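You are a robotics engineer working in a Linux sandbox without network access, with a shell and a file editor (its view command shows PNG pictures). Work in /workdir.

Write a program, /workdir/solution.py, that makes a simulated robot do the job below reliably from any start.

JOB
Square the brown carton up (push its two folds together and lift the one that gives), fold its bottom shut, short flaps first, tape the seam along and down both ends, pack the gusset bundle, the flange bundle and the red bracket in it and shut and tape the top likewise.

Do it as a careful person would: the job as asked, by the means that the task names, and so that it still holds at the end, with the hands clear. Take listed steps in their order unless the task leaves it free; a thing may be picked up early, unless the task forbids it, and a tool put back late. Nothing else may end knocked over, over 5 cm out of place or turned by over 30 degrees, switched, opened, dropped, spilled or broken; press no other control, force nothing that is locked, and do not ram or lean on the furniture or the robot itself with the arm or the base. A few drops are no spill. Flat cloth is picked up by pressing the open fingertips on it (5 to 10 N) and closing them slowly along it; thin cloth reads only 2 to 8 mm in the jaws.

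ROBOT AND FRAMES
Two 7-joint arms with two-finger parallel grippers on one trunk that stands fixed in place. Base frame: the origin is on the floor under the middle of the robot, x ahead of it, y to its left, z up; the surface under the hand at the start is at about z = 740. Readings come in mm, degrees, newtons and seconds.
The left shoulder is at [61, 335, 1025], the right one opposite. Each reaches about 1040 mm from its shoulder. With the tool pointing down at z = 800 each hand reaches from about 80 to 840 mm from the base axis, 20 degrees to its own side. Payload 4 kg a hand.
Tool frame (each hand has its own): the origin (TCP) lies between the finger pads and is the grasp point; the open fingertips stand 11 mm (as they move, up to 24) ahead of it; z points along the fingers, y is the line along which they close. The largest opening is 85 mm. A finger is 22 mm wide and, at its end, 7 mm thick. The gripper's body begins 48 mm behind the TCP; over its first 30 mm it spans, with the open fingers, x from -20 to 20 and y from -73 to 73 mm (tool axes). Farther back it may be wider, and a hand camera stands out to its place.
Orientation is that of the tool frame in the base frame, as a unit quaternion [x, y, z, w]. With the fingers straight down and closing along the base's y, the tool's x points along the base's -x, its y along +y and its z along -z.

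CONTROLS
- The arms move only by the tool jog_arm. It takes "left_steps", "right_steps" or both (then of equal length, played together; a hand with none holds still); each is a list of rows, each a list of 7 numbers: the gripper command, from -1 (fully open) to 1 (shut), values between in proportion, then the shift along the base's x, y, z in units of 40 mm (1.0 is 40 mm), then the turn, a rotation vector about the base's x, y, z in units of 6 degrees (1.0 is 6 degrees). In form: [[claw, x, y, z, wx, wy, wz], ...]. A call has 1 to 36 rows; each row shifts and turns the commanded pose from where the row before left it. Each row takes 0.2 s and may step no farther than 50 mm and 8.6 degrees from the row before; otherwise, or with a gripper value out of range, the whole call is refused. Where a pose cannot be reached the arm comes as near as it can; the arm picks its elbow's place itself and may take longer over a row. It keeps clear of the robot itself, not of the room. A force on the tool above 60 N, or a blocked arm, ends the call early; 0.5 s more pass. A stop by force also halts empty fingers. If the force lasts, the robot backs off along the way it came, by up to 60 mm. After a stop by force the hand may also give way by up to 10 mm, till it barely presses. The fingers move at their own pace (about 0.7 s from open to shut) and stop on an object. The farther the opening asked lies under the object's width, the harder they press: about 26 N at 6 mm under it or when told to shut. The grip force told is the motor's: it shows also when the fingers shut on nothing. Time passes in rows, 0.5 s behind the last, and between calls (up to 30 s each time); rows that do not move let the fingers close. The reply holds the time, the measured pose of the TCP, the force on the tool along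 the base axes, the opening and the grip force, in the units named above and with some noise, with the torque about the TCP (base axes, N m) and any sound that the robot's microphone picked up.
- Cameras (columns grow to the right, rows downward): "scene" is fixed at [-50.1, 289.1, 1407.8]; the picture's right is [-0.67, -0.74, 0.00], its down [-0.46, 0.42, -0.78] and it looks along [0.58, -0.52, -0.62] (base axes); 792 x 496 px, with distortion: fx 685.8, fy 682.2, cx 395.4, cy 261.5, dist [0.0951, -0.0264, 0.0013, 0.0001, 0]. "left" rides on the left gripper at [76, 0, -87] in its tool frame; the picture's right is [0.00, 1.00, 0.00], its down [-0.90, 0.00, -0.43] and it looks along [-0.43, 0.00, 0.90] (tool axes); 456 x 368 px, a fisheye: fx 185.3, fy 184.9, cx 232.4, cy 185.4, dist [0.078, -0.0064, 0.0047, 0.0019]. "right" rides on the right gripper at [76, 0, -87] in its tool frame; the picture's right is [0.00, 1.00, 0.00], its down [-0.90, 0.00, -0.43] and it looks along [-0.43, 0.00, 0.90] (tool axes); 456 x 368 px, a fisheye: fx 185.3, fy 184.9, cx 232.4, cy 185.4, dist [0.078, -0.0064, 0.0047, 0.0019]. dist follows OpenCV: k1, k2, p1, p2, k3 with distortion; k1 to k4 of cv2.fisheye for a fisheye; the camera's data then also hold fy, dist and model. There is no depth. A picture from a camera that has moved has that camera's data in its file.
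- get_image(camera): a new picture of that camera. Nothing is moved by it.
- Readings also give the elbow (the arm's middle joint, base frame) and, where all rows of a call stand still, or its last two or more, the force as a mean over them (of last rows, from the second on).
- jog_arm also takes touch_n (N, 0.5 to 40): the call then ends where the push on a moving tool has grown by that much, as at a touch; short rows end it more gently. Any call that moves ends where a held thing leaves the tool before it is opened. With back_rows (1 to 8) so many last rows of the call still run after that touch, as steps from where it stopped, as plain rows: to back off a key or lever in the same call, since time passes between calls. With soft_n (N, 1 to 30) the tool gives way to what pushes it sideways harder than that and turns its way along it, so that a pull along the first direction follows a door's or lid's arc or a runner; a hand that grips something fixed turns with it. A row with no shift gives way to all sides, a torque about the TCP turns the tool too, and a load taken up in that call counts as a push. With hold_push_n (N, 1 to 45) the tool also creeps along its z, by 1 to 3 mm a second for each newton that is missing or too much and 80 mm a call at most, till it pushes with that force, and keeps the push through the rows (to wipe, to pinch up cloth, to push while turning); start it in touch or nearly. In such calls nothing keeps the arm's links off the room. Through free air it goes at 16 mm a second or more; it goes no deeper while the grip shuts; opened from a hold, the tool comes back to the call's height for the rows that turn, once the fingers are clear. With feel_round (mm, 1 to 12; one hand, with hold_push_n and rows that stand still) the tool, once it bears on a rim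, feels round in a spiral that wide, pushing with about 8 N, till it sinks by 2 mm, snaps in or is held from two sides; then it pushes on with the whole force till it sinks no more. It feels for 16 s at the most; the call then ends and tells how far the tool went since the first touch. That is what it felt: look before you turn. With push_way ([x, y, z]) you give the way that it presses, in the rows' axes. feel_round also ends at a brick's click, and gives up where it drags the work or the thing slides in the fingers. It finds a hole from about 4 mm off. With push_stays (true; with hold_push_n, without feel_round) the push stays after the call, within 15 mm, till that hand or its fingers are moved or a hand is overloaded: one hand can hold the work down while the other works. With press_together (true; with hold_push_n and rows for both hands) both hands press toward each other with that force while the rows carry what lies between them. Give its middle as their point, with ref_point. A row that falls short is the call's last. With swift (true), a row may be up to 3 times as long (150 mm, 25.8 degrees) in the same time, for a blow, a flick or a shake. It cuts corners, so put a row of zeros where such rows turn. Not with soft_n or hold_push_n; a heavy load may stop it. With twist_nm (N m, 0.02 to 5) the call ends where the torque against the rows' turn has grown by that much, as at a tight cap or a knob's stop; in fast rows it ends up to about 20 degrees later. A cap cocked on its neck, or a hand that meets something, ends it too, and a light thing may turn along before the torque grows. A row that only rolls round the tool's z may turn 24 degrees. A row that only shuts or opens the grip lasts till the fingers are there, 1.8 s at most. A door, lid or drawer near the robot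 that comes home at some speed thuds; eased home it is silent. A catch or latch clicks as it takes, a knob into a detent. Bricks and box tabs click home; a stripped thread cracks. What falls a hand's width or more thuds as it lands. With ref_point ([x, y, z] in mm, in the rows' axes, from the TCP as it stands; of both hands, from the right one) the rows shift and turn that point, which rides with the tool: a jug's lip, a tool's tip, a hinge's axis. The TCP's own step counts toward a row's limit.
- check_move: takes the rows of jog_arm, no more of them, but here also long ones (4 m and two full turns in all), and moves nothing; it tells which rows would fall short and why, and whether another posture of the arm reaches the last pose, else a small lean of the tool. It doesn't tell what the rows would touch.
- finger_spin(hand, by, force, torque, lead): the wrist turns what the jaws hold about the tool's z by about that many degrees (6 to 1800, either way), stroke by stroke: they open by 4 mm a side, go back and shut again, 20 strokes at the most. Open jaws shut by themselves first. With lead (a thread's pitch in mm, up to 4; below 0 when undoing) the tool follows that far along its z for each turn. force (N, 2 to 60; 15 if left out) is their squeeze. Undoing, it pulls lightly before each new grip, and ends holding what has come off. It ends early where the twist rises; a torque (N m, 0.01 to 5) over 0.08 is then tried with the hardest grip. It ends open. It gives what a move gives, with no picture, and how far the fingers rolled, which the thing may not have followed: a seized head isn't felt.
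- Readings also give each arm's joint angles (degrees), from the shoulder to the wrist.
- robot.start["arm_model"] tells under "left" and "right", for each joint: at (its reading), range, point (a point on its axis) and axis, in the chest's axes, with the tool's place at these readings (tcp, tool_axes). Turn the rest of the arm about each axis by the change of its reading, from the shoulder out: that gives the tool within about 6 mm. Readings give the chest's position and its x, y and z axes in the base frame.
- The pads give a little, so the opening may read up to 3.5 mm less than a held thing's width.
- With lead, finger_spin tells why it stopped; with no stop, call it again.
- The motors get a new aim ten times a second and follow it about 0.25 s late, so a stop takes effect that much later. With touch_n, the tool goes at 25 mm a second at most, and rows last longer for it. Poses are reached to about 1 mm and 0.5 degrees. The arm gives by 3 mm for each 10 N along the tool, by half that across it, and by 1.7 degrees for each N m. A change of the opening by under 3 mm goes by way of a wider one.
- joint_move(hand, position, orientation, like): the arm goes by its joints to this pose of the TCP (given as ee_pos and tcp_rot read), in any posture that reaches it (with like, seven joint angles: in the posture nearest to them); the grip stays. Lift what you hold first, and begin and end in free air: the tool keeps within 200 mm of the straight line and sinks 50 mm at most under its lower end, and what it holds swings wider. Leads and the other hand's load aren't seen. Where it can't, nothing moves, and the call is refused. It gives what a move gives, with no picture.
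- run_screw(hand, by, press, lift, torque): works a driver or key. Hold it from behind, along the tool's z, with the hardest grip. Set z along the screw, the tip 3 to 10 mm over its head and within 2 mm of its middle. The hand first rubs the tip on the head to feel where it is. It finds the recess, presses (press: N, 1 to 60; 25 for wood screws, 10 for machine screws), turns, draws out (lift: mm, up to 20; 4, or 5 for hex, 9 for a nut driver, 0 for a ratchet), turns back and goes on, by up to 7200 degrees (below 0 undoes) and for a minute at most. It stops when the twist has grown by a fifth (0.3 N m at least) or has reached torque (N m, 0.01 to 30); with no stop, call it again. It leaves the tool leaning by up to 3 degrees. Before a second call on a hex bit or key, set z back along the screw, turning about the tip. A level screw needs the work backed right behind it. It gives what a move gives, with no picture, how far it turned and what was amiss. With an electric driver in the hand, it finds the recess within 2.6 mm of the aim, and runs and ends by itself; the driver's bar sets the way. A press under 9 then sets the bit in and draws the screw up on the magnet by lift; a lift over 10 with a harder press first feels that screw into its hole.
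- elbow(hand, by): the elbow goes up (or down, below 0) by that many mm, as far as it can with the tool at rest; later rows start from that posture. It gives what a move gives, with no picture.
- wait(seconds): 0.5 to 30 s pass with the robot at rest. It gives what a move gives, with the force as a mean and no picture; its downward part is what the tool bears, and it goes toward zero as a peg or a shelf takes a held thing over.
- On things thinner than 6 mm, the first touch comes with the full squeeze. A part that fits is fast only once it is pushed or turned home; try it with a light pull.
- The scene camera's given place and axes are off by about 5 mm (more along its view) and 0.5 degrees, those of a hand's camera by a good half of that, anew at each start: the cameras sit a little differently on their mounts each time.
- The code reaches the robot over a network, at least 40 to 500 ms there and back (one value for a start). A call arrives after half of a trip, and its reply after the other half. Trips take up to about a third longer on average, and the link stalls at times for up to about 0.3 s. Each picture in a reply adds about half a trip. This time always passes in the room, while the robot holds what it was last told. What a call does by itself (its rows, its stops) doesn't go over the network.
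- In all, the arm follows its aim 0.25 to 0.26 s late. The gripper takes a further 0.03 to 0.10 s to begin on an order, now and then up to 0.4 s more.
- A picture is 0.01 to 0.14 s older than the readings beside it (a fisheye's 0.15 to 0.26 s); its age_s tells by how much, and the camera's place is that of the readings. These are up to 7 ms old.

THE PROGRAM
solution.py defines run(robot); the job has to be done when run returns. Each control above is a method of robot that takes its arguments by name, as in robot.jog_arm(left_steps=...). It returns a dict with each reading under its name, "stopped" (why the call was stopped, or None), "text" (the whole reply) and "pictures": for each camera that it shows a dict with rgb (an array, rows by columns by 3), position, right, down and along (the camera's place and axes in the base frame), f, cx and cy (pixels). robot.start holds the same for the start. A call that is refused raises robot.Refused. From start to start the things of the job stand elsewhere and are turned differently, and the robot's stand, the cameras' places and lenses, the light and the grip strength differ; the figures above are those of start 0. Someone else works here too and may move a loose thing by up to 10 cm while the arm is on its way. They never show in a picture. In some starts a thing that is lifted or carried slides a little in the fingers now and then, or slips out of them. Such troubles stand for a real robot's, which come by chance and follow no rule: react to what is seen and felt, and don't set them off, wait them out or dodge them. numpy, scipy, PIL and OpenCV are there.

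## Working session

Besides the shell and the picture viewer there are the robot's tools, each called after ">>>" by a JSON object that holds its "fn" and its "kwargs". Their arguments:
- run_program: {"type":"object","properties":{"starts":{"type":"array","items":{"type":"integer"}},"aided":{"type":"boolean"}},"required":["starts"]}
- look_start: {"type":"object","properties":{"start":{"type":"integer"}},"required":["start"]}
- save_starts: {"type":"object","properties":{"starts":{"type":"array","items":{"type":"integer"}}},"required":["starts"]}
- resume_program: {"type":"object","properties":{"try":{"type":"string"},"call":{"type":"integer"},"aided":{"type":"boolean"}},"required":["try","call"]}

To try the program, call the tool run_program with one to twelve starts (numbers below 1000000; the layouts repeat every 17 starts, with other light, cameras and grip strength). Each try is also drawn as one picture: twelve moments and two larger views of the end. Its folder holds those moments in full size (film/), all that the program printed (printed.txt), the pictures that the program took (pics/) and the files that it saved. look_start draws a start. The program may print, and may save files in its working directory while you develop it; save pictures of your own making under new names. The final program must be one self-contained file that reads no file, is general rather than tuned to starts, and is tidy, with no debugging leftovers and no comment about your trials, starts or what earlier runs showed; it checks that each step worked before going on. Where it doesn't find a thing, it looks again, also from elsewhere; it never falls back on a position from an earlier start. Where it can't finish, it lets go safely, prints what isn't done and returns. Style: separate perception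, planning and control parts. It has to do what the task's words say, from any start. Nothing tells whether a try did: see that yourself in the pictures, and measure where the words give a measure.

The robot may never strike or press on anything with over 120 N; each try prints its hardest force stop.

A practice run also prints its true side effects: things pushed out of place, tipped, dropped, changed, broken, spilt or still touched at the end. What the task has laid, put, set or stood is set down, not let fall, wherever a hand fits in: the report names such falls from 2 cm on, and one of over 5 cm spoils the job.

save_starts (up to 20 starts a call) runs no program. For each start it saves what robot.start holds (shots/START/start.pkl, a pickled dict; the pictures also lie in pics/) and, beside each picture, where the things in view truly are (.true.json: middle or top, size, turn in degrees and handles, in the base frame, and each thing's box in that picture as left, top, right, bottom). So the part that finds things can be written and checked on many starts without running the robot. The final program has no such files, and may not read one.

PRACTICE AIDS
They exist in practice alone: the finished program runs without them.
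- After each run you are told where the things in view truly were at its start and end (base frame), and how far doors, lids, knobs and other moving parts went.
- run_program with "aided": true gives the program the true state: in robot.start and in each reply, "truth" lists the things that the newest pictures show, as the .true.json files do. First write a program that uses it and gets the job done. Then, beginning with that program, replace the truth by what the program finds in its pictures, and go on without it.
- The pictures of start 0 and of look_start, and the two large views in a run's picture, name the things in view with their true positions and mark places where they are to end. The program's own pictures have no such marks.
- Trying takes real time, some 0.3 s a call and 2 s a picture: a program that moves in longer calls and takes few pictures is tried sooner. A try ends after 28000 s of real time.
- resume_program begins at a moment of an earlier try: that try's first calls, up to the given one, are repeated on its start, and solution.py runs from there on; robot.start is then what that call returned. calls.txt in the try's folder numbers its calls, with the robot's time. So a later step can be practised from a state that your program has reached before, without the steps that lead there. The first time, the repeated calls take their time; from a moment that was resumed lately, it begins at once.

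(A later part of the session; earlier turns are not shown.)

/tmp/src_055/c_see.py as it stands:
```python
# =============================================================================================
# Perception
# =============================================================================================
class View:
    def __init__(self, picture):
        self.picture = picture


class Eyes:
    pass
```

```bash
cd /workdir; cat src/a_base.py src/b_dims.py
```

```text
"""Erect a flat carton, tape its bottom, pack three goods in it, then shut and tape its top.

Parts: geometry helpers and dimensions, perception (pictures to poses), planning (poses to
hand paths and arm postures), control (paths to robot calls) and the steps of the job.
Lengths are in mm, angles in degrees, forces in N; poses are in the robot's base frame.
"""
from collections import namedtuple
from functools import cached_property, partial
from itertools import product

import cv2
import numpy as np
from scipy import ndimage, optimize
from scipy.spatial.transform import Rotation

# =============================================================================================
# Geometry
# =============================================================================================
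X, Y, Z = np.eye(3)
HANDS = ("left", "right")
END = {"left": -1, "right": 1}      # the end of the carton's long axis that each hand serves

Pose = namedtuple("Pose", "p R gap", defaults=[None])    # gap: opening asked for, None to keep


class Trouble(Exception):
    """A step of the job did not work."""


def sin(deg):
    return np.sin(np.radians(deg))


def cos(deg):
    return np.cos(np.radians(deg))


def unit(v):
    return np.asarray(v, float) / np.linalg.norm(v)


def heading(deg):
    return np.array([cos(deg), sin(deg), 0.0])


def heading_of(v):
    return np.degrees(np.arctan2(v[1], v[0]))


def nearest_turn(angle, to, period=360):
    """The angle, changed by whole periods to lie as near to `to` as it can."""
    return to + (angle - to + period / 2) % period - period / 2


def rot(axis, deg):
    x, y, z = axis
    k = np.array([[0, -z, y], [z, 0, -x], [-y, x, 0]])
    return np.eye(3) + sin(deg) * k + (1 - cos(deg)) * k @ k


def turn_between(r0, r1):
    """Rotation vector in degrees that takes the axes r0 to r1."""
    return Rotation.from_matrix(r1 @ r0.T).as_rotvec(degrees=True)


def axes(z, x):
    """Axes with this z, and their x as near to the given one as it can be."""
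    z = unit(z)
    x = unit(x - z * (x @ z))
    return np.column_stack([x, np.cross(z, x), z])


def placed(point, R, local, gap=None):
    """Hand pose that puts the tool-frame point `local` at `point`."""
    return Pose(point - R @ np.asarray(local, float), R, gap)


def shifted(pose, by):
    return pose._replace(p=pose.p + by)


def between(a, b, k):
    turn = Rotation.from_rotvec(k * turn_between(a.R, b.R), degrees=True).as_matrix()
    return Pose(a.p + k * (b.p - a.p), turn @ a.R, b.gap)


class Place(namedtuple("Place", "origin yaw")):
    """Where a thing stands: a point of it and the heading of its long axis."""

    @property
    def along(self):
        return heading(self.yaw)

    @property
    def across(self):
        return heading(self.yaw + 90)

    @property
    def R(self):
        return rot(Z, self.yaw)

    def at(self, along=0.0, across=0.0, up=0.0):
        return self.origin + self.R @ [along, across, up]

    def local(self, point):
        return (point - self.origin) @ self.R

    def moved(self, along=0.0, across=0.0, up=0.0):
        return Place(self.at(along, across, up), self.yaw)

    def agrees(self, other, mm, deg):
        return (np.linalg.norm(self.origin - other.origin) < mm
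                and abs(nearest_turn(self.yaw - other.yaw, 0)) < deg)


def at_height(place, z):
    return Place(np.array([place.origin[0], place.origin[1], z]), place.yaw)


# =============================================================================================
# Dimensions
# =============================================================================================
BENCH = 740.0
CLEAR_HEIGHT = 1075.0       # hands at this height pass over everything on the bench
CARRY_HEIGHT = 990.0        # a good held at this height passes over the upright carton
FINGER_HALF = 11.0          # half the width of a finger
FULL_GAP = 85.0

# The carton, between the middles of its boards. Its long axis points to the right hand's end.
# While it lies on a wall, its Place is on the bench under that wall's middle; once it stands,
# its Place is the middle of its body.
LENGTH, WIDTH, BOARD, FLAP, SLOT = 220.0, 150.0, 4.0, 76.0, 6.0
HALF_LENGTH, HALF_WIDTH = 114.0, 79.0               # to the outer faces
SHORT_HINGE, LONG_HINGE, TOP, FLOOR = 44.0, 48.0, 50.0, -42.0   # heights over the middle
# Its three stances, each named by the height of its Place.
LYING, INVERTED, UPRIGHT = BENCH, BENCH + LONG_HINGE + FLAP, BENCH + TOP

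# shear: the angle between neighbouring walls; short, long: how far the flaps are folded in,
# those of the top once it is upright and before that those of the bottom; shut: they lie flat.
Shape = namedtuple("Shape", "stance shear short long shut", defaults=[90.0, 0.0, 0.0, False])
FLAT = Shape(LYING, 2.0)
ON_ITS_SIDE = (Shape(LYING, 80), Shape(LYING, 50), Shape(LYING, 25), FLAT)
SQUARE_ENOUGH = 68.0
SHORT_REST, LONG_REST = 90.0, 53.0      # where flaps stay once their creases are set

# Where both arms reach well: to fold, pack and turn over, and to run the gun along the seam.
FOLDING_SPOT = Place(np.array([440.0, -195.0, 0.0]), -90.0)
TAPING_SPOT = Place(np.array([425.0, -222.0, 0.0]), -141.0)
TAPING_SWIVEL = 55.0        # with the right elbow out this far, the gun keeps clear of the arm
# Where the search for the gun and for the goods begins.
GUN_SIDE, GOODS_SIDE = np.array([470.0, -550.0, BENCH]), np.array([500.0, 130.0, BENCH])

# The tape gun in its own frame: x along the handle to the roller, z up while it lies.
GUN_HEIGHT = 29.0
ROLLER, ROLLER_RADIUS = np.array([141.5, -50.5, 0.0]), 12.0
GUN_TIP = np.array([152.0, -50.0, -GUN_HEIGHT])
HANDLE_Y = -17.5
GRIP_SLANT = 20.0           # the hand's lean from upright as it takes the handle

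# grip_along, grip_up: where the fingertips take it; slot: its place along the carton.
Good = namedtuple("Good", "name colour grip_along grip_up slot symmetric")
GOODS = (Good("gusset bundle", "grey", -25.0, 5.0, 56.0, False),
         Good("flange bundle", "grey", 0.0, 5.0, -52.0, True),
         Good("red bracket", "red", 0.0, 12.0, 2.0, True))
TRAY_TOP = BENCH + 5


def shut(stance):
    return Shape(stance, 90.0, 90.0, 90.0, True)


def gun_hold(slant, along, up):
    """A hold: the hand's pose in the gun's frame, its fingers either side of the handle."""
    R = axes([sin(slant), 0, -cos(slant)], np.array([cos(slant), 0, sin(slant)]))
    return Pose(np.array([along, HANDLE_Y, up]), R)


def slant_of(hold):
    return np.degrees(np.arctan2(hold.R[0, 2], -hold.R[2, 2]))
```

```bash
cd /workdir; cat src/c_see.py
```

```text
# =============================================================================================
# Perception: pictures
# =============================================================================================
BINS = 8                # directions in which edges are looked for
TAPE_CONTRAST = 0.035   # the least by which tape is redder than card, even in a glare

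# tray, bench: the shares of these in what surrounds a patch of colour.
Blob = namedtuple("Blob", "place area tray bench")


def edge_filters(angle):
    """A pair of filters that answer to steps and to thin lines with their normal at `angle`."""
    v, u = np.mgrid[-5:6, -5:6]
    n, t = (u * cos(angle) + v * sin(angle)) / 1.15, (v * cos(angle) - u * sin(angle)) / 2.2
    bell = np.exp(-(n * n + t * t) / 2)
    step, line = n * bell, (n * n - (n * n * bell).sum() / bell.sum()) * bell
    return 2 * step / np.abs(step).sum(), 1.7 * line / np.abs(line).sum()


class View:
    """A picture of a hand's fisheye camera: where points fall in it, its colours and its edges."""

    def __init__(self, picture, hand, mount_error=np.zeros(3)):
        self.position = picture["position"] + hand.R @ mount_error
        self.axes = np.array([picture[axis] for axis in ("right", "down", "along")], float)
        self.focal = np.array([picture["f"], picture["fy"]])
        self.centre = np.array([picture["cx"], picture["cy"]])
        self.dist, self.hand = np.array(picture["dist"], float), hand
        r, g, b = np.log(np.asarray(picture["rgb"], np.float32) + 12).transpose(2, 0, 1)
        self.tint = np.dstack([r - g, g - b, g])
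        self.lit = ndimage.binary_erosion(ndimage.binary_fill_holes(np.exp(g) > 22), iterations=4)
        self.free = self.lit & ~self.behind_fingers()

    def pixels(self, points):
        x, y, z = np.moveaxis((points - self.position).astype(np.float32)
                              @ self.axes.T.astype(np.float32), -1, 0)
        aside = np.hypot(x, y) + 1e-6
        angle = np.minimum(np.arctan2(aside, z), 1.5)
        scale = angle * np.polyval([*self.dist[::-1], 1], angle * angle) / aside
        return np.stack([x * scale, y * scale], -1) * self.focal + self.centre

    def behind_fingers(self):
        reach = 24 - 13 * (self.hand.gap / FULL_GAP) ** 2
        tips = [[FINGER_HALF, side * (self.hand.gap / 2 + 9), reach] for side in (-1, 1)]
        (left, row), (right, _) = self.pixels(self.hand.p + tips @ self.hand.R.T)
        v, u = np.indices(self.lit.shape)
        return v > row - 10 + 0.9 * np.maximum(0, np.maximum(left - 8 - u, u - right - 8))

    @cached_property
    def edges(self):
        """How strong an edge of each direction is at each pixel."""
        tint = self.tint * np.float32([2.5, 2.5, 1])
        energy = np.array([np.sqrt(sum(np.square(cv2.filter2D(tint, -1, kernel)).sum(2)
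                                       for kernel in edge_filters(180 * i / BINS)))
                           for i in range(BINS)])
        return np.maximum(energy - np.roll(energy, BINS // 2, 0), 0)

    @cached_property
    def near_edges(self):
        """How sure it is that an edge of each direction lies within a few pixels."""
        disc = cv2.getStructuringElement(cv2.MORPH_ELLIPSE, (5, 5))
        return np.array([cv2.GaussianBlur(cv2.dilate(sureness(edges) * self.free, disc), (0, 0), 1)
                         for edges in self.edges])

    @cached_property
    def hue(self):
        """How much redder than green, and greener than blue, each pixel is than the bench."""
        a, b, light = cv2.GaussianBlur(self.tint, (0, 0), 0.8).transpose(2, 0, 1)
        wood = self.free & (a > 0.02) & (b > 0.12) & (a + b < 0.75) & (light > np.log(100))
        return a - np.median(a[wood]), b - np.median(b[wood])

    def coloured(self, colour):
        a, b = self.hue
        return self.free & {
            "red": (a > 0.22) & (a - b > 0.36),
            "grey": (b < -0.13) & (b - a < 0.05) & (a < 0.04) & (self.tint[..., 2] > np.log(58)),
            "green": (a < -0.2) & (b - a > 0.08),
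            "wood": (np.abs(a) < 0.2) & (b > -0.1)}[colour]

    def blobs(self, colour, height, step=2.0):
        """The patches of a colour, taken to lie on a level plane."""
        offsets = np.arange(-440, 440, step)
        plane = np.stack(np.broadcast_arrays(self.position[0] + offsets,
                                             self.position[1] + offsets[:, None], height), -1)
        pixels = self.pixels(plane)
        patches = cv2.morphologyEx(self.at(self.coloured(colour), pixels).astype(np.uint8),
                                   cv2.MORPH_OPEN, np.ones((2, 2)))
        grounds = [self.at(self.coloured(ground), pixels) for ground in ("green", "wood")]
        for outline in cv2.findContours(patches, cv2.RETR_LIST, cv2.CHAIN_APPROX_NONE)[0]:
            area = -cv2.contourArea(outline, True) * step ** 2
            if 300 < area < 12000:
                middle, (length, width), yaw = cv2.minAreaRect(outline)
                around = np.zeros_like(patches)
                cv2.ellipse(around, (middle, (length + 16, width + 16), yaw), 1, 4)
                tray, bench = (ground[around > 0].mean() for ground in grounds)
                yield Blob(Place(plane[0, 0] + [middle[0] * step, middle[1] * step, 0],
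                                 yaw + 90 * (width > length)), area, tray, bench)

    def at(self, image, pixels, *layer):
        """The image's values at the nearest pixels; beyond its border, zero."""
        u, v = np.moveaxis(np.rint(pixels).astype(int), -1, 0)
        rows, columns = self.lit.shape
        inside = (u >= 0) & (u < columns) & (v >= 0) & (v < rows)
        return image[(*layer, v * inside, u * inside)] * inside

    def lines(self, points, steps):
        """For short edges in space: pixels, unit normals, bins of direction, lengths in pixels."""
        pixels = self.pixels(points)
        du, dv = np.moveaxis(self.pixels(points + steps / 4) - pixels, -1, 0) * 4
        length = np.hypot(du, dv) + 1e-6
        bins = np.rint(np.arctan2(du, -dv) * BINS / np.pi).astype(int) % BINS
        return pixels, np.stack([-dv, du], -1) / length[..., None], bins, length

    def sees(self, sketch):
        """Which of a sketch's edge points are hidden neither by the fingers nor by its boards."""
        seen = self.at(self.free, self.pixels(sketch.points))
        rays = sketch.points - self.position
        margin = 1 - 7 / np.linalg.norm(rays, axis=1)
        for corner, a, b in sketch.boards:
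            inverse = np.linalg.inv(np.column_stack([a, b, np.cross(a, b)]))
            start, way = inverse @ (self.position - corner), rays @ inverse.T
            k = -start[2] / (way[:, 2] + 1e-12)
            hit = start[:2] + k[:, None] * way[:, :2]
            seen &= ~((k > 0) & (k < margin) & (np.abs(hit - 0.5) < 0.495).all(1))
        return seen


def sureness(strength):
    return strength ** 2 / (strength ** 2 + 0.03 ** 2)


# =============================================================================================
# Perception: sketches of the things, and how they are fitted to pictures
# =============================================================================================
# points, steps: middles and spans of short pieces of edge; boards: (corner, side, side) each.
Sketch = namedtuple("Sketch", "points steps boards", defaults=[()])


def sketch_of(lines, spacing, weights=None, boards=()):
    """A sketch of lines, each given by its corners."""
    points, steps = [], []
    for line, weight in zip(lines, weights or [1] * len(lines)):
        for a, b in zip(line, line[1:]):
            count = max(1, int(np.linalg.norm(b - a) / spacing + 0.87))
            points.append(a + np.outer(np.arange(count) + 0.5, b - a) / count)
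            steps.append(np.tile(weight * (b - a) / count, (count, 1)))
    return Sketch(np.vstack(points), np.vstack(steps), boards)


def posed(sketch, p, R):
    return Sketch(p + sketch.points @ R.T, sketch.steps @ R.T)


def polygon(z, *corners):
    return np.array([(x, y, z) for x, y in corners + corners[:1]], float)


def circle(z, x, y, radius):
    angles = np.linspace(0, 360, int(radius / 2) + 9)[1:]
    return polygon(z, *zip(x + radius * cos(angles), y + radius * sin(angles)))


GUN_SKETCH = sketch_of([circle(24, 37.3, 9.8, 37.2), circle(24, 37.3, 9.8, 54.3),
                        circle(26, 142.4, -50, 12),
                        polygon(9.5, (-154, -28.3), (-21, -28.3), (-21, -6.7), (-154, -6.7))], 6)

# Each good as it may lie on its broad side; the gusset bundle looks different when upside down.
GOOD_SKETCHES = {
    "gusset bundle": [
        sketch_of([polygon(18, (-40, -25), (40, -25), (40, -13), (-12, 25), (-40, 25)) * mirror,
                   circle(18, 2.5, -6.5, 6) * mirror, polygon(18, (-24, -25), (-24, 25))[:2]], 4)
        for mirror in ([1, 1, 1], [1, -1, 1])],
    "flange bundle": [
        sketch_of([polygon(24, *[(side * x, side * y) for side in (1, -1) for x, y in (
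            (10, -22), (37, -9), (42, -4), (42, 4), (37, 9), (10, 22), (0, 24))]),
                   circle(24, 0, 0, 16), circle(24, 32.5, 0, 4.5), circle(24, -32.5, 0, 4.5)], 4)],
    "red bracket": [
        sketch_of([np.array([(-40, y, 6), (-14, y, 36), (14, y, 36), (40, y, 6)]) for y in (-23, 23)]
                  + [np.array([(x, -24, 4), (x, 24, 4)]) for x in (-40, 40)]
                  + [circle(4, x, 0, 4.3) for x in (-24, 24)], 4)]}


def fingers_sketch(hand):
    """The inner faces of the wide open finger pads, and the light strips along their sides."""
    face = [(-9.1, 42.6, -25.2), (-9.1, 42.6, 10.1), (10.4, 42.6, 10.1)]
    strip = [(10.4, y, z) for y, z in ((45, 10.1), (50.6, 10.1), (50.6, -25.2), (45, -25.2))]
    return sketch_of([hand.p + (np.array(line) * [1, side, 1]) @ hand.R.T
                      for line in (face, strip + strip[:1]) for side in (-1, 1)], 2)


def carton_sketch(place, shape):
    """The outlines of the outer faces of all walls and flaps; a crease counts as it is bent."""
    lying = shape.stance == LYING
    sideways, upward = (Z, -place.across) if lying else (place.across, Z)
    long, short = LENGTH * place.along, WIDTH * (place.along * cos(shape.shear)
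                                                 + sideways * sin(shape.shear))
    first = place.at(-LENGTH / 2, 0, BOARD) if lying else place.origin - (long + short) / 2
    corners = first + np.array([0 * long, long, long + short, short, 0 * long])
    lines, weights, boards = [], [], []
    for i, (a, b) in enumerate(zip(corners, corners[1:])):
        run = unit(b - a)
        out = np.cross(run, upward)
        hinge, angle = (SHORT_HINGE, shape.short) if i % 2 else (LONG_HINGE, shape.long)
        ends = [corner + BOARD * out for corner in (a, b)]
        boards.append((a + BOARD / 2 * out - hinge * upward, b - a, 2 * hinge * upward))
        for side, fold, shut in ((upward, angle, shape.shut),
                                 (-upward, 0, shape.stance == UPRIGHT)):
            fold = 90 if shut else fold
            root = a + BOARD / 2 * out + hinge * side + SLOT / 2 * run
            width, height = b - a - SLOT * run, FLAP * (side * cos(fold) - out * sin(fold))
            boards.append((root, width, height))
            face = root + BOARD / 2 * (out * cos(fold) + side * sin(fold))
            edges = [[end, end + hinge * side] for end in ends]
            if not shut or i % 2 == 0:
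                edges += [[face, face + height], [face + width, face + width + height]]
            if not shut:
                edges.append([face + height, face + height + width])
            lines += [[end + hinge * side for end in ends], *edges]
            weights += [np.interp(fold, [10, 40], [0.2, 1])] + [1] * len(edges)
    return sketch_of(lines, 7, weights, boards)


def match(views, sketch):
    """How surely the sketch's visible edges lie on edges of the pictures, from 0 to 1."""
    support = total = 0.0
    for view in views:
        seen = view.sees(sketch)
        pixels, normals, bins, lengths = view.lines(sketch.points[seen], sketch.steps[seen])
        strength = [view.at(view.edges, pixels + k * normals, bins) for k in (-1, 0, 1)]
        support += lengths @ sureness(np.max(strength, 0))
        total += lengths.sum()
    return support / max(total, 60)


def scan(views, sketch, place, reach, turn, step):
    """The best few places for a sketch, within `reach` and `turn` of where it is drawn."""
    offsets = np.arange(-(reach // step), reach // step + 1) * step
    shifts = np.array([(x, y, 0) for x in offsets for y in offsets], np.float32)
    size = np.linalg.norm((sketch.points - place.origin)[:, :2], axis=1).max()
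    turns = np.linspace(-turn, turn, 2 * int(np.radians(turn) * size / step / 1.5 + 1) + 1)
    scores = np.zeros((len(turns), len(shifts)))
    for view in views:
        seen = np.flatnonzero(view.sees(sketch) | (not sketch.boards))
        seen = seen[::len(seen) // 110 + 1]
        weights = view.lines(sketch.points[seen], sketch.steps[seen])[3]
        for score, angle in zip(scores, turns):
            R = rot(Z, angle).T
            points = (sketch.points[seen] - place.origin) @ R + place.origin + shifts[:, None]
            pixels, _, bins, _ = view.lines(points, sketch.steps[seen] @ R)
            score += view.at(view.near_edges, pixels, bins) @ weights / max(weights.sum(), 1)
    peaks = scores.reshape(len(turns), len(offsets), -1)
    peaks = (peaks * (peaks == ndimage.maximum_filter(peaks, 3))).ravel()
    return [Place(place.origin + shifts[best % len(shifts)], place.yaw + turns[best // len(shifts)])
            for best in np.argsort(-peaks)[:4]]


def refine(views, draw, values, spreads):
    """The values, each known to its spread, for which draw(values) lies on the pictures' edges."""
    first = values = np.array(values, float)
    for reach in (7, 5, 4, 3, 2, 2):
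        sketch = draw(values)
        nudged = [draw(values + 0.1 * nudge).points for nudge in np.eye(len(values))]
        rows, misses = [np.diag(1 / np.array(spreads))], [(first - values) / spreads]
        for view in views:
            seen = view.sees(sketch)
            pixels, normals, bins, lengths = view.lines(sketch.points[seen], sketch.steps[seen])
            miss, sure = nearest_edges(view, pixels, normals, bins, reach)
            weights = np.sqrt(sure * lengths / 10 / (1 + (2 * miss / reach) ** 2))
            slopes = [10 * ((view.pixels(points[seen]) - pixels) * normals).sum(1)
                      for points in nudged]
            rows.append(np.transpose(slopes) * weights[:, None])
            misses.append(miss * weights)
        values = values + np.linalg.lstsq(np.vstack(rows), np.hstack(misses), rcond=None)[0]
    return values


def nearest_edges(view, pixels, normals, bins, reach):
    """How far along its normal each pixel's nearest clear edge lies, and how sure that is."""
    offsets = np.arange(-reach - 0.5, reach + 0.6, 0.5)
    u, v = np.moveaxis(pixels[:, None] + offsets[:, None] * normals[:, None], -1, 0)
    strength = ndimage.map_coordinates(view.edges, [bins[:, None] + 0 * u, v, u], order=1)
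    middle, offsets = strength[:, 1:-1], offsets[1:-1]
    sure = sureness(middle) * ((middle >= strength[:, :-2]) & (middle >= strength[:, 2:]))
    best = np.argmax(sure * middle ** 0.25 * np.exp(-(offsets / reach) ** 2), 1)
    return offsets[best], sure[np.arange(len(best)), best]


def mount_error(picture, hand):
    """How far a hand's camera sits from its given place, told by where it sees the fingers."""
    view = View(picture, hand)
    view.free = view.lit

    def draw(error):
        return fingers_sketch(shifted(hand, -hand.R @ error))

    errors = [refine([view], draw, guess, [10] * 3) for guess in product((-5, 0, 5), repeat=3)]
    error = max(errors, key=lambda error: match([view], draw(error)))
    return error if match([view], draw(error)) > 0.8 else np.zeros(3)


def fit_lying(view, sketch, seed, reach):
    """(match, Place) of a rigid thing that lies, turned any way, within `reach` of a point."""
    def place(values):
        return Place(np.array([*values[:2], seed[2]]), values[2])

    def draw(values):
        return posed(sketch, place(values).origin, place(values).R)

    starts = scan([view], draw([*seed[:2], 0]), Place(seed, 0), reach, 180, reach / 6)
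    fits = [refine([view], draw, [*start.origin[:2], start.yaw], [20] * 3) for start in starts]
    return best_of((match([view], draw(values)), place(values)) for values in fits)


def best_of(fits):
    return max(fits, key=lambda fit: fit[0], default=(0, None))


def sure_of(fits, least):
    score, found = best_of(fits)
    return found if score > least else None


# =============================================================================================
# Perception: finding the things
# =============================================================================================
def fit_carton(views, guess, shape, turn):
    """(match, (Place, Shape)) of the carton, in about this shape and near the guess."""
    def read(values):
        return (Place(np.array([*values[:2], shape.stance]), values[2]),
                Shape(shape.stance, *values[3:], shape.shut))

    place = at_height(guess, shape.stance)
    spreads = [20, 20, 10, 3 if shape.shear > 8 else 0.01, *[0.1 if shape.stance == LYING else 8] * 2]
    fits = [read(refine(views, lambda values: carton_sketch(*read(values)),
                        [*start.origin[:2], start.yaw, *shape[1:4]], spreads))
            for start in [place, *scan(views, carton_sketch(place, shape), place, 126, turn, 7)]]
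    return best_of((match(views, carton_sketch(*found)), found) for found in fits)


def find_carton(views, guess, shapes, turn=30):
    """The carton's place and shape, if it is seen in about one of these shapes."""
    fits = []
    for shape in shapes:
        score, found = fit_carton(views, guess, shape, turn)
        # From above, the open carton's rim has the outline of the shut one; tape tells them apart.
        if not shape.shut or shape.stance == LYING or tape_contrasts(views, found[0]).max() > 0.1:
            fits.append((score, found))
            if score > 0.81:
                break
    return sure_of(fits, 0.75)


def find_gun(view):
    """The tape gun as it lies on the bench, found from its red hub."""
    hubs = [blob.place.origin for blob in view.blobs("red", BENCH + 53) if blob.area > 2800]
    return sure_of([fit_lying(view, GUN_SKETCH, hub - 24 * Z, 45) for hub in hubs], 0.85)


def find_hold(view):
    """How the hand that took the picture holds the gun."""
    def draw(values):
        hold = gun_hold(*values)
        R = view.hand.R @ hold.R.T
        return posed(GUN_SKETCH, view.hand.p - R @ hold.p, R)

    fits = [refine([view], draw, [slant, along, 3], [10] * 3)
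            for slant in range(12, 60, 5) for along in (-76, -66, -56, -46)]
    return sure_of([(match([view], draw(values)), gun_hold(*values)) for values in fits], 0.8)


def find_good(good, view, carton, dropped_at=None):
    """Where a good lies outside the carton. One that was dropped may not lie on its broad side."""
    others = [other for other in GOODS if other.colour == good.colour and other != good]
    fits, toppled = [], []
    for blob in view.blobs(good.colour, TRAY_TOP + 18):
        if blob.area < 900 or blob.tray + blob.bench < 0.6 or within(carton, blob.place.origin):
            continue
        seed = at_height(blob.place, TRAY_TOP if blob.tray > blob.bench else BENCH)
        own, *rivals = [best_of(fit_lying(view, sketch, seed.origin, 24)
                                for sketch in GOOD_SKETCHES[each.name]) for each in [good, *others]]
        rival = best_of(rivals)[0]
        if own[0] > rival:
            fits.append(own)
        if dropped_at is not None and rival < 0.88 and blob.area < 5500:
            nearness = 1 - np.linalg.norm(seed.origin - dropped_at) / 200
            toppled.append((nearness, seed.moved(-good.grip_along)))
    return sure_of(fits, 0.87) or sure_of(toppled, 0)


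def within(carton, point):
    return bool(np.all(np.abs(carton.local(point)[:2]) < [HALF_LENGTH, HALF_WIDTH]))


def area_packed(colour, view, carton):
    """How much of a colour is seen inside the open carton."""
    return sum(blob.area for blob in view.blobs(colour, carton.origin[2] + FLOOR + 18)
               if within(carton, blob.place.origin))


def tape_contrasts(views, carton):
    """How much the seam's line differs in hue from the card beside it, at points along it."""
    stations = ([((along, 0, TOP), Z) for along in np.linspace(-100, 100, 11)]
                + [((end * HALF_LENGTH, 0, TOP - down), end * carton.along)
                   for end in (-1, 1) for down in (12, 24, 36)])
    across = np.outer([-10, -7, 7, 10, -50, -42, 42, 50], carton.across)
    contrasts = np.zeros(len(stations))
    for view, (i, (point, normal)) in product(views, enumerate(stations)):
        pixels = view.pixels(carton.at(*point) + across)
        facing = unit(view.position - carton.at(*point)) @ normal
        if facing > 0.25 and view.at(view.free, pixels).all():
            a, b = (np.diff(view.at(hue, pixels).reshape(2, -1).mean(1))[0] for hue in view.hue)
            contrasts[i] = max(contrasts[i], -a + abs(b) / 3)
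    return contrasts
```

```bash
cd /workdir; cat src/d_arm.py src/e_paths.py
```

```text
# =============================================================================================
# Planning: arm postures
# =============================================================================================
class ArmModel:
    """Kinematics of one arm. It foresees the postures that the arm takes along a path."""

    def __init__(self, start, hand):
        model = start["arm_model"][hand]
        chest, origin = np.array(start["chest axes"]).T, np.array(start["chest position"])
        self.outward = -END[hand]
        self.zero = np.array(model["at"])
        self.low, self.high = np.array(model["range"]).T
        self.points = np.array(model["point"]) @ chest.T + origin
        self.axes = np.array([unit(chest @ axis) for axis in model["axis"]])
        self.tool = Pose(chest @ model["tcp"] + origin, chest @ np.array(model["tool_axes"]).T)
        self.straight, points, joint_axes = self.forward(np.zeros(7))
        self.shoulder = points[1]
        self.upper, self.fore = np.diff(points[[1, 3, 5], 2])
        self.hand_length = self.straight.p[2] - points[5, 2]
        self.signs = np.sign([axis @ (Y if i % 2 else Z) for i, axis in enumerate(joint_axes)])

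    def forward(self, q):
        """Tool pose, and a point on and the axis of each joint."""
        R, shift, points, joint_axes = np.eye(3), np.zeros(3), [], []
        for point, axis, angle in zip(self.points, self.axes, q - self.zero):
            points.append(R @ point + shift)
            joint_axes.append(R @ axis)
            R = R @ rot(axis, angle)
            shift = points[-1] - R @ point
        tool = Pose(R @ self.tool.p + shift, R @ self.tool.R)
        return tool, np.array(points), np.array(joint_axes)

    def wrist(self, pose):
        return pose.p - pose.R[:, 2] * self.hand_length

    def stretch(self, pose):
        return np.linalg.norm(self.wrist(pose) - self.shoulder)

    def elbow_circle(self, wrist):
        """Unit vectors from the shoulder: to the wrist, square to that upward, and outward."""
        line = unit(wrist - self.shoulder)
        up = unit(Z - line * line[2])
        return line, up, self.outward * np.cross(up, line)

    def posture(self, pose, swivel):
        """Joint angles for a pose, with the elbow swung outward by `swivel`."""
        wrist, reach = self.wrist(pose), self.stretch(pose)
        line, up, out = self.elbow_circle(wrist)
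        ahead = (self.upper ** 2 - self.fore ** 2 + reach ** 2) / (2 * reach)
        aside = np.sqrt(max(self.upper ** 2 - ahead ** 2, 1.0))
        upper = unit(line * ahead + aside * (cos(swivel) * up + sin(swivel) * out))
        fore = unit(wrist - self.shoulder - upper * self.upper)
        hinge = self.signs[3] * unit(np.cross(upper, fore))
        bend = np.degrees(np.arccos(upper @ fore))
        frames = [np.column_stack([np.cross(hinge, v), hinge, v]) for v in (upper, fore)]

        def euler(R, sign):
            a, b, c = Rotation.from_matrix(R).as_euler("ZYZ", degrees=True)
            return [a, b, c] if sign > 0 else [a + 180, -b, c + 180]

        q = [*euler(frames[0], self.signs[1]), self.signs[3] * bend,
             *euler(frames[1].T @ pose.R @ self.straight.R.T, self.signs[5])]
        return self.follow(nearest_turn(np.array(q) * self.signs, 0), pose)[0]

    def follow(self, q, pose):
        """The least joint motion that reaches a nearby pose; also the joints' points."""
        for _ in range(3):
            tool, points, joint_axes = self.forward(q)
            error = np.r_[(pose.p - tool.p) / 300, np.radians(turn_between(tool.R, pose.R))]
            if np.linalg.norm(error) < 2e-3:
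                break
            J = np.vstack([np.cross(joint_axes, tool.p - points).T / 300, joint_axes.T])
            q = q + np.degrees(J.T @ np.linalg.solve(J @ J.T + 1e-4 * np.eye(6), error))
        return q, points

    def ease(self, q, path):
        """The least room, in degrees, to joint limits and to awkward elbows along a path."""
        room, before = np.inf, path[0]
        for goal in path:
            count = max(np.linalg.norm(goal.p - before.p) / 35,
                        np.linalg.norm(turn_between(before.R, goal.R)) / 8)
            for k in np.linspace(0, 1, int(count) + 2)[1:]:
                pose = between(before, goal, k)
                q, points = self.follow(q, pose)
                _, up, out = self.elbow_circle(points[5])
                elbow = points[3] - self.shoulder
                swivel = np.degrees(np.arctan2(elbow @ out, elbow @ up))
                limits = np.minimum(q - self.low, self.high - q) * [.5, 1, .3, 1.5, .3, 1, .5]
                room = min(room, limits.min(), (swivel + 40) / 2, (95 - swivel) / 2,
                           np.hypot(q[1], 4) if abs(q[1]) < 15 else np.inf,
                           (self.upper + self.fore - 3 - self.stretch(pose)) / 2)
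                if room < -10:
                    return room
            before = goal
        return room

    def best_posture(self, path):
        """The posture at the path's first pose that leaves most room along it, and that room."""
        postures = [self.posture(path[0], swivel) for swivel in (20, 35, 5, 50, -10, 65)]
        room, q = max(((self.ease(q, path), q) for q in postures), key=lambda way: min(way[0], 25))
        return q, room

    def raised(self, pose, height=CLEAR_HEIGHT):
        """The pose at a clear height, drawn toward the shoulder till the arm is not stretched."""
        pose = shifted(pose, Z * max(0.0, height - pose.p[2]))
        for _ in range(40):
            if self.stretch(pose) > 685:
                pose = shifted(pose, 10 * unit((self.shoulder - self.wrist(pose)) * [1, 1, 0]))
        return pose

    def flight(self, q, start, goal):
        """Free-air path. The hand twists the long way round where the short way has no room."""
        def split(R):
            axis = np.cross(-Z, R[:, 2])
            size = np.linalg.norm(axis)
            swing = Rotation.from_rotvec(axis / max(size, 1e-9) * np.arctan2(size, -R[2, 2]))
            return swing.as_rotvec(degrees=True), heading_of(swing.inv().apply(R[:, 0]))

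        def path(twist):
            count = int(max(abs(twist), np.linalg.norm(swing1 - swing0)) / 16)
            return [Pose(start.p + k * (goal.p - start.p),
                         Rotation.from_rotvec(swing0 + k * (swing1 - swing0), True).as_matrix()
                         @ axes(-Z, heading(twist0 + k * twist)), goal.gap)
                    for k in np.linspace(0, 1, count + 2)[1:]]

        (swing0, twist0), (swing1, twist1) = split(start.R), split(goal.R)
        short = nearest_turn(twist1 - twist0, 0)
        if abs(short) < 45:
            return path(short)
        ways = [path(short), path(short - 360 * np.sign(short))]
        return max(ways, key=lambda way: min(self.ease(q, [start] + way), 8))


# =============================================================================================
# Planning: hand poses
# =============================================================================================
CLAMP_GAP, FOLD_GAP = 55.0, 30.0


def both_hands(pose_of, *args, **options):
    return {hand: pose_of(hand, *args, **options) for hand in HANDS}


def in_turn(steps):
    """[{hand: pose}, ...] as {hand: [poses]}."""
    return {hand: [step[hand] for step in steps] for hand in steps[0]}


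def lifted(step, by):
    return {hand: shifted(pose, Z * by) for hand, pose in step.items()}


def looking(model, target):
    """A point of the bench in the middle of what the fingers leave of the camera's view."""
    way = unit((target - model.shoulder) * [1, 1, 0])
    over = model.shoulder + way * max((target - model.shoulder) @ way - 45, 320)
    return model.raised(Pose(over, axes(-Z, way), FULL_GAP))


def parked(hand):
    return Pose(np.array([400.0, -195.0 - END[hand] * 340, CLEAR_HEIGHT]), axes(-Z, X))


def leaning(hand, carton, lean):
    """Fingers down, camera toward this hand's end of the carton, wrist leant that way."""
    outward = END[hand] * carton.along
    return axes(-outward * sin(lean) - Z * cos(lean), outward)


# ---- squaring
def folds(carton, shear):
    """The carton's left fold on the bench, and the right fold that rises."""
    return (carton.at(-LENGTH / 2, 0, 5),
            carton.at(LENGTH / 2 + WIDTH * cos(shear), 0, 5 + WIDTH * sin(shear)))


def on_folds(carton, shear, push_left, push_right):
    """Fingertips against the two folds, leaning out of the way of the walls as these rise."""
    low, high = folds(carton, shear)
    lean_left = np.interp(shear, [20, 75, 90, 115, 130], [0, 20, 30, 40, 50])
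    lean_right = np.interp(shear, [20, 60, 130], [0, 25, 50])
    low = low + carton.along * push_left + Z * (22 * sin(lean_left) - 3.5)
    return {"left": placed(low, leaning("left", carton, lean_left),
                           [-FINGER_HALF, 0, 23], FOLD_GAP),
            "right": placed(high + push_right * unit(low - high),
                            leaning("right", carton, -lean_right),
                            [-FINGER_HALF, 0, 14], FOLD_GAP)}


def squaring(carton, shear):
    """Steps that raise the right fold to well past square, as the card springs back.

    The carton is slid into the room that it frees, away from what lies beside its left fold.
    """
    steps = []
    for angle in (6, 10, 20, 30, 45, 60, 75, 90, 100, 115, 130):
        if angle > shear:
            slide = 0.9 * WIDTH * max(0.0, cos(shear) - max(cos(angle), 0.0))
            steps.append(on_folds(carton.moved(slide), angle,
                                  np.interp(angle, [6, 10, 20, 30], [18, 12, 8, 3]),
                                  np.interp(angle, [6, 10, 20, 30], [13, 9, 5, 0])))
    return steps, carton.moved(slide + 22)


# ---- carrying the carton between both hands
def clamp_from_side(hand, carton, half, roll, tilt):
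    """Open fingertips on an end wall, `half` from the carton's middle, the hand behind them.

    At roll 0 the camera hangs below the hand; at 90 it faces the robot. Tilt takes the wrist
    away from the camera's side.
    """
    outward = END[hand] * carton.along
    back = rot(-carton.along, roll) @ Z
    edge = FINGER_HALF * np.sign(tilt)
    R = axes(-outward * cos(tilt) - back * sin(tilt), -back)
    return placed(carton.origin + outward * half + back * edge, R, [-edge, 0, 21], CLAMP_GAP)


def clamp_from_above(hand, carton, half, up):
    """Open fingers flat against an end wall, pointing down."""
    R = rot(carton.along, -10 * END[hand]) @ leaning(hand, carton, 6)
    return placed(carton.at(END[hand] * half, 0, up), R, [-FINGER_HALF, 0, 21], CLAMP_GAP)


def on_the_way(start, goal, k):
    return Place(start.origin + k * (goal.origin - start.origin),
                 start.yaw + k * nearest_turn(goal.yaw - start.yaw, 0))


def standing_up(carton, shear):
    """Stages (place, roll, tilt) that take the lying carton onto its top flaps."""
    middle = carton.moved(WIDTH / 2 * cos(shear), 0, WIDTH / 2 * sin(shear) - 6)
    high = at_height(FOLDING_SPOT, 900)
    return ([(middle, 0, 48), (middle.moved(up=35), 0, 48)]
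            + [(on_the_way(middle.moved(up=35), high, k), 0, 48 - 28 * k ** 2) for k in (0.5, 1)]
            + [(high, roll, max(1, 20 - roll / 3)) for roll in range(15, 91, 15)]
            + [(at_height(high, INVERTED + up), 90, 1) for up in (20, -15)])


def turning_over(carton):
    """Stages (place, roll, tilt) that take the carton from its top flaps onto its bottom."""
    high = at_height(FOLDING_SPOT, INVERTED + 65)
    return ([(carton, 20, 35), (carton.moved(up=65), 20, 35)]
            + [(high, 20, tilt) for tilt in (25, 15, 5, 0)]
            + [(high, 20 - roll, 0) for roll in range(15, 181, 15)]
            + [(high, -160, tilt) for tilt in (-5, -15, -25, -35)]
            + [(at_height(high, UPRIGHT + up), -160, -35) for up in (20, -22)])


# ---- flaps
def on_short_flap(hand, carton, angle, off=0.0):
    """Shut fingertips on the outer face of this hand's short flap, folded in by `angle`."""
    outward = END[hand] * carton.along
    R = leaning(hand, carton, np.interp(angle, [130, 160], [25, 8]))
    normal = outward * cos(angle) + Z * sin(angle)
    point = (carton.at(END[hand] * (HALF_LENGTH - 2), 0, SHORT_HINGE)
             + 53 * (Z * cos(angle) - outward * sin(angle)) + normal * (2 + off))
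    return placed(point, R, [-FINGER_HALF * np.sign(normal @ R[:, 0]), 0, 24], 0)


def on_long_flap(hand, carton, angle, off=0.0):
    """Shut fingertips on a long flap: the left hand has the near one, the right the far one."""
    outward, R = END[hand] * carton.across, leaning(hand, carton, 45)
    normal = outward * cos(angle) + Z * sin(angle)
    point = (carton.at(0, END[hand] * (HALF_WIDTH - 2), LONG_HINGE)
             + 58 * (Z * cos(angle) - outward * sin(angle)) + normal * (2 + off))
    return placed(point, R, [FINGER_HALF, -7 * np.sign(outward @ R[:, 1]), 24], 0)


def holding_down(carton, along, up, across=0.0):
    """Open left hand with a fingertip on each long flap, `up` over the shut carton's top."""
    way = heading(carton.yaw + 45)
    R = axes(way * sin(50) - Z * cos(50), Z)
    return placed(carton.at(along, across, TOP + up), R, [-FINGER_HALF, 0, 21], FULL_GAP)


# ---- the tape gun
def hand_on_gun(gun, hold, gap=None):
    return Pose(gun.p + gun.R @ hold.p, gun.R @ hold.R, gap)


def gun_on_tip(place, pitch):
    """The gun at its place on the bench, its handle raised by `pitch` about its tip."""
    return placed(place.at(*GUN_TIP), place.R @ rot(Y, pitch), GUN_TIP)


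def gun_rolling(carton, point, pitch):
    """The gun with its roller at a point in the carton's frame; its handle leads at `pitch`."""
    x = -(carton.along * cos(pitch) + Z * sin(pitch))
    return placed(carton.at(*point), axes(carton.across, x), ROLLER)


def roller_give(hand, roller, force):
    """How far a force on the roller moves it, by the give of the arm that holds the gun."""
    lever = roller - hand.p
    return (hand.R @ ([0.15, 0.15, 0.3] * (force @ hand.R))
            + np.radians(1.7e-3) * np.cross(np.cross(lever, force), lever))


# The roller's middle in the carton's frame, the gun's pitch, and the force on the roller.
Roll = namedtuple("Roll", "point pitch push")


def in_air(along, across, up, pitch):
    return Roll(np.array([along, across, up], float), pitch, np.zeros(3))


def on_carton(along, up, facing, pitch, force):
    """The roller on a point of the carton whose face looks up, tipped by `facing` along it."""
    normal = np.array([sin(facing), 0.0, cos(facing)])
    return Roll(np.array([along, 0.0, up]) + ROLLER_RADIUS * normal, pitch, force * normal)


TO_SEAM = [in_air(0, 180, 125, 45), in_air(-150, 70, 115, 55), in_air(-150, 0, 75, 70),
           in_air(-146, 0, -12, 88)]
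UP_FIRST_END = ([on_carton(-HALF_LENGTH, up, -90, 88, 5.8) for up in (-12, 44)]
                + [on_carton(-HALF_LENGTH, TOP, facing, 88, 6.2) for facing in (-60, -30)]
                + [on_carton(along, TOP, 0, 88, 7.5) for along in (-108, -62)])
ALONG_SEAM = [on_carton(along, TOP, 0, pitch, 8)
              for along, pitch in ((-62, 88), (20, 85), (106, 75))]
# Pressing with the handle low would pry the gun in the jaws, so the roller passes the second
# edge lightly.
TO_EDGE = [on_carton(106, TOP, 0, 65, 3), on_carton(108, TOP, 0, 30, 2)]
ROUND_EDGE = [on_carton(112, TOP, 0, 27, 2), in_air(121, 0, 63, 24), in_air(128, 0, 56, 21),
              in_air(130, 0, 48, 20), in_air(130, 0, 40, 20)]
DOWN_SECOND_END = [on_carton(HALF_LENGTH, up, 90, 20, 5.6) for up in (40, -7)]
CUTTING = [on_carton(HALF_LENGTH, -7, 90, pitch, 5) for pitch in range(42, 67, 4)]
FROM_SEAM = [in_air(152, 0, -5, 45), in_air(165, 0, 90, 40), in_air(140, 150, 70, 42)]


def hand_for_roll(carton, roll, hold):
    """The hand's aim for a roll, deeper by what the arm gives under its push."""
    hand = hand_on_gun(gun_rolling(carton, roll.point, roll.pitch), hold)
    return shifted(hand, -roller_give(hand, carton.at(*roll.point), carton.R @ roll.push))


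# ---- goods
def on_good(good, place, up=0.0, gap=None):
    return Pose(place.at(good.grip_along, 0, good.grip_up + 22.5 + up), axes(-Z, place.along), gap)


def in_slot(good, carton, side, up=0.0):
    """The hand that holds a good `up` over its slot, its camera on that side of the carton.

    It leans away from the nearer end wall and, higher up, keeps to the carton's middle.
    """
    lean = good.slot / 3 * np.interp(up, [95, 200], [1, 0])
    R = rot(carton.across, -lean) @ axes(-Z, side * carton.across)
    along = good.slot * np.interp(up, [22, 95, 200], [1, 0.5, 0])
    return Pose(carton.at(along, -20 * side, FLOOR + good.grip_up + 22.5 + up), R)


def way_to_pack(model, good, place, carton):
    """Of the ways round to take a good and to set it in, the one that leaves the arm most room."""
    places = [place, Place(place.origin, place.yaw + 180)][:1 + good.symmetric]
    ways = []
    for place, side in product(places, (1, -1)):
        taking = [on_good(good, place, 100, 72), on_good(good, place), on_good(good, place, 50),
                  model.raised(on_good(good, place), CARRY_HEIGHT)]
        setting = [in_slot(good, carton, side, up) for up in (200, 95, 0)]
        q, room = model.best_posture(taking[::-1])
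        room = min(room, model.ease(q, [taking[-1], *model.flight(q, taking[-1], setting[0]),
                                        *setting]))
        ways.append((min(room, 12) + side, place, side,
                     [*taking, *model.flight(q, taking[-1], setting[0]), *setting]))
    return max(ways, key=lambda way: way[0])[1:]
```

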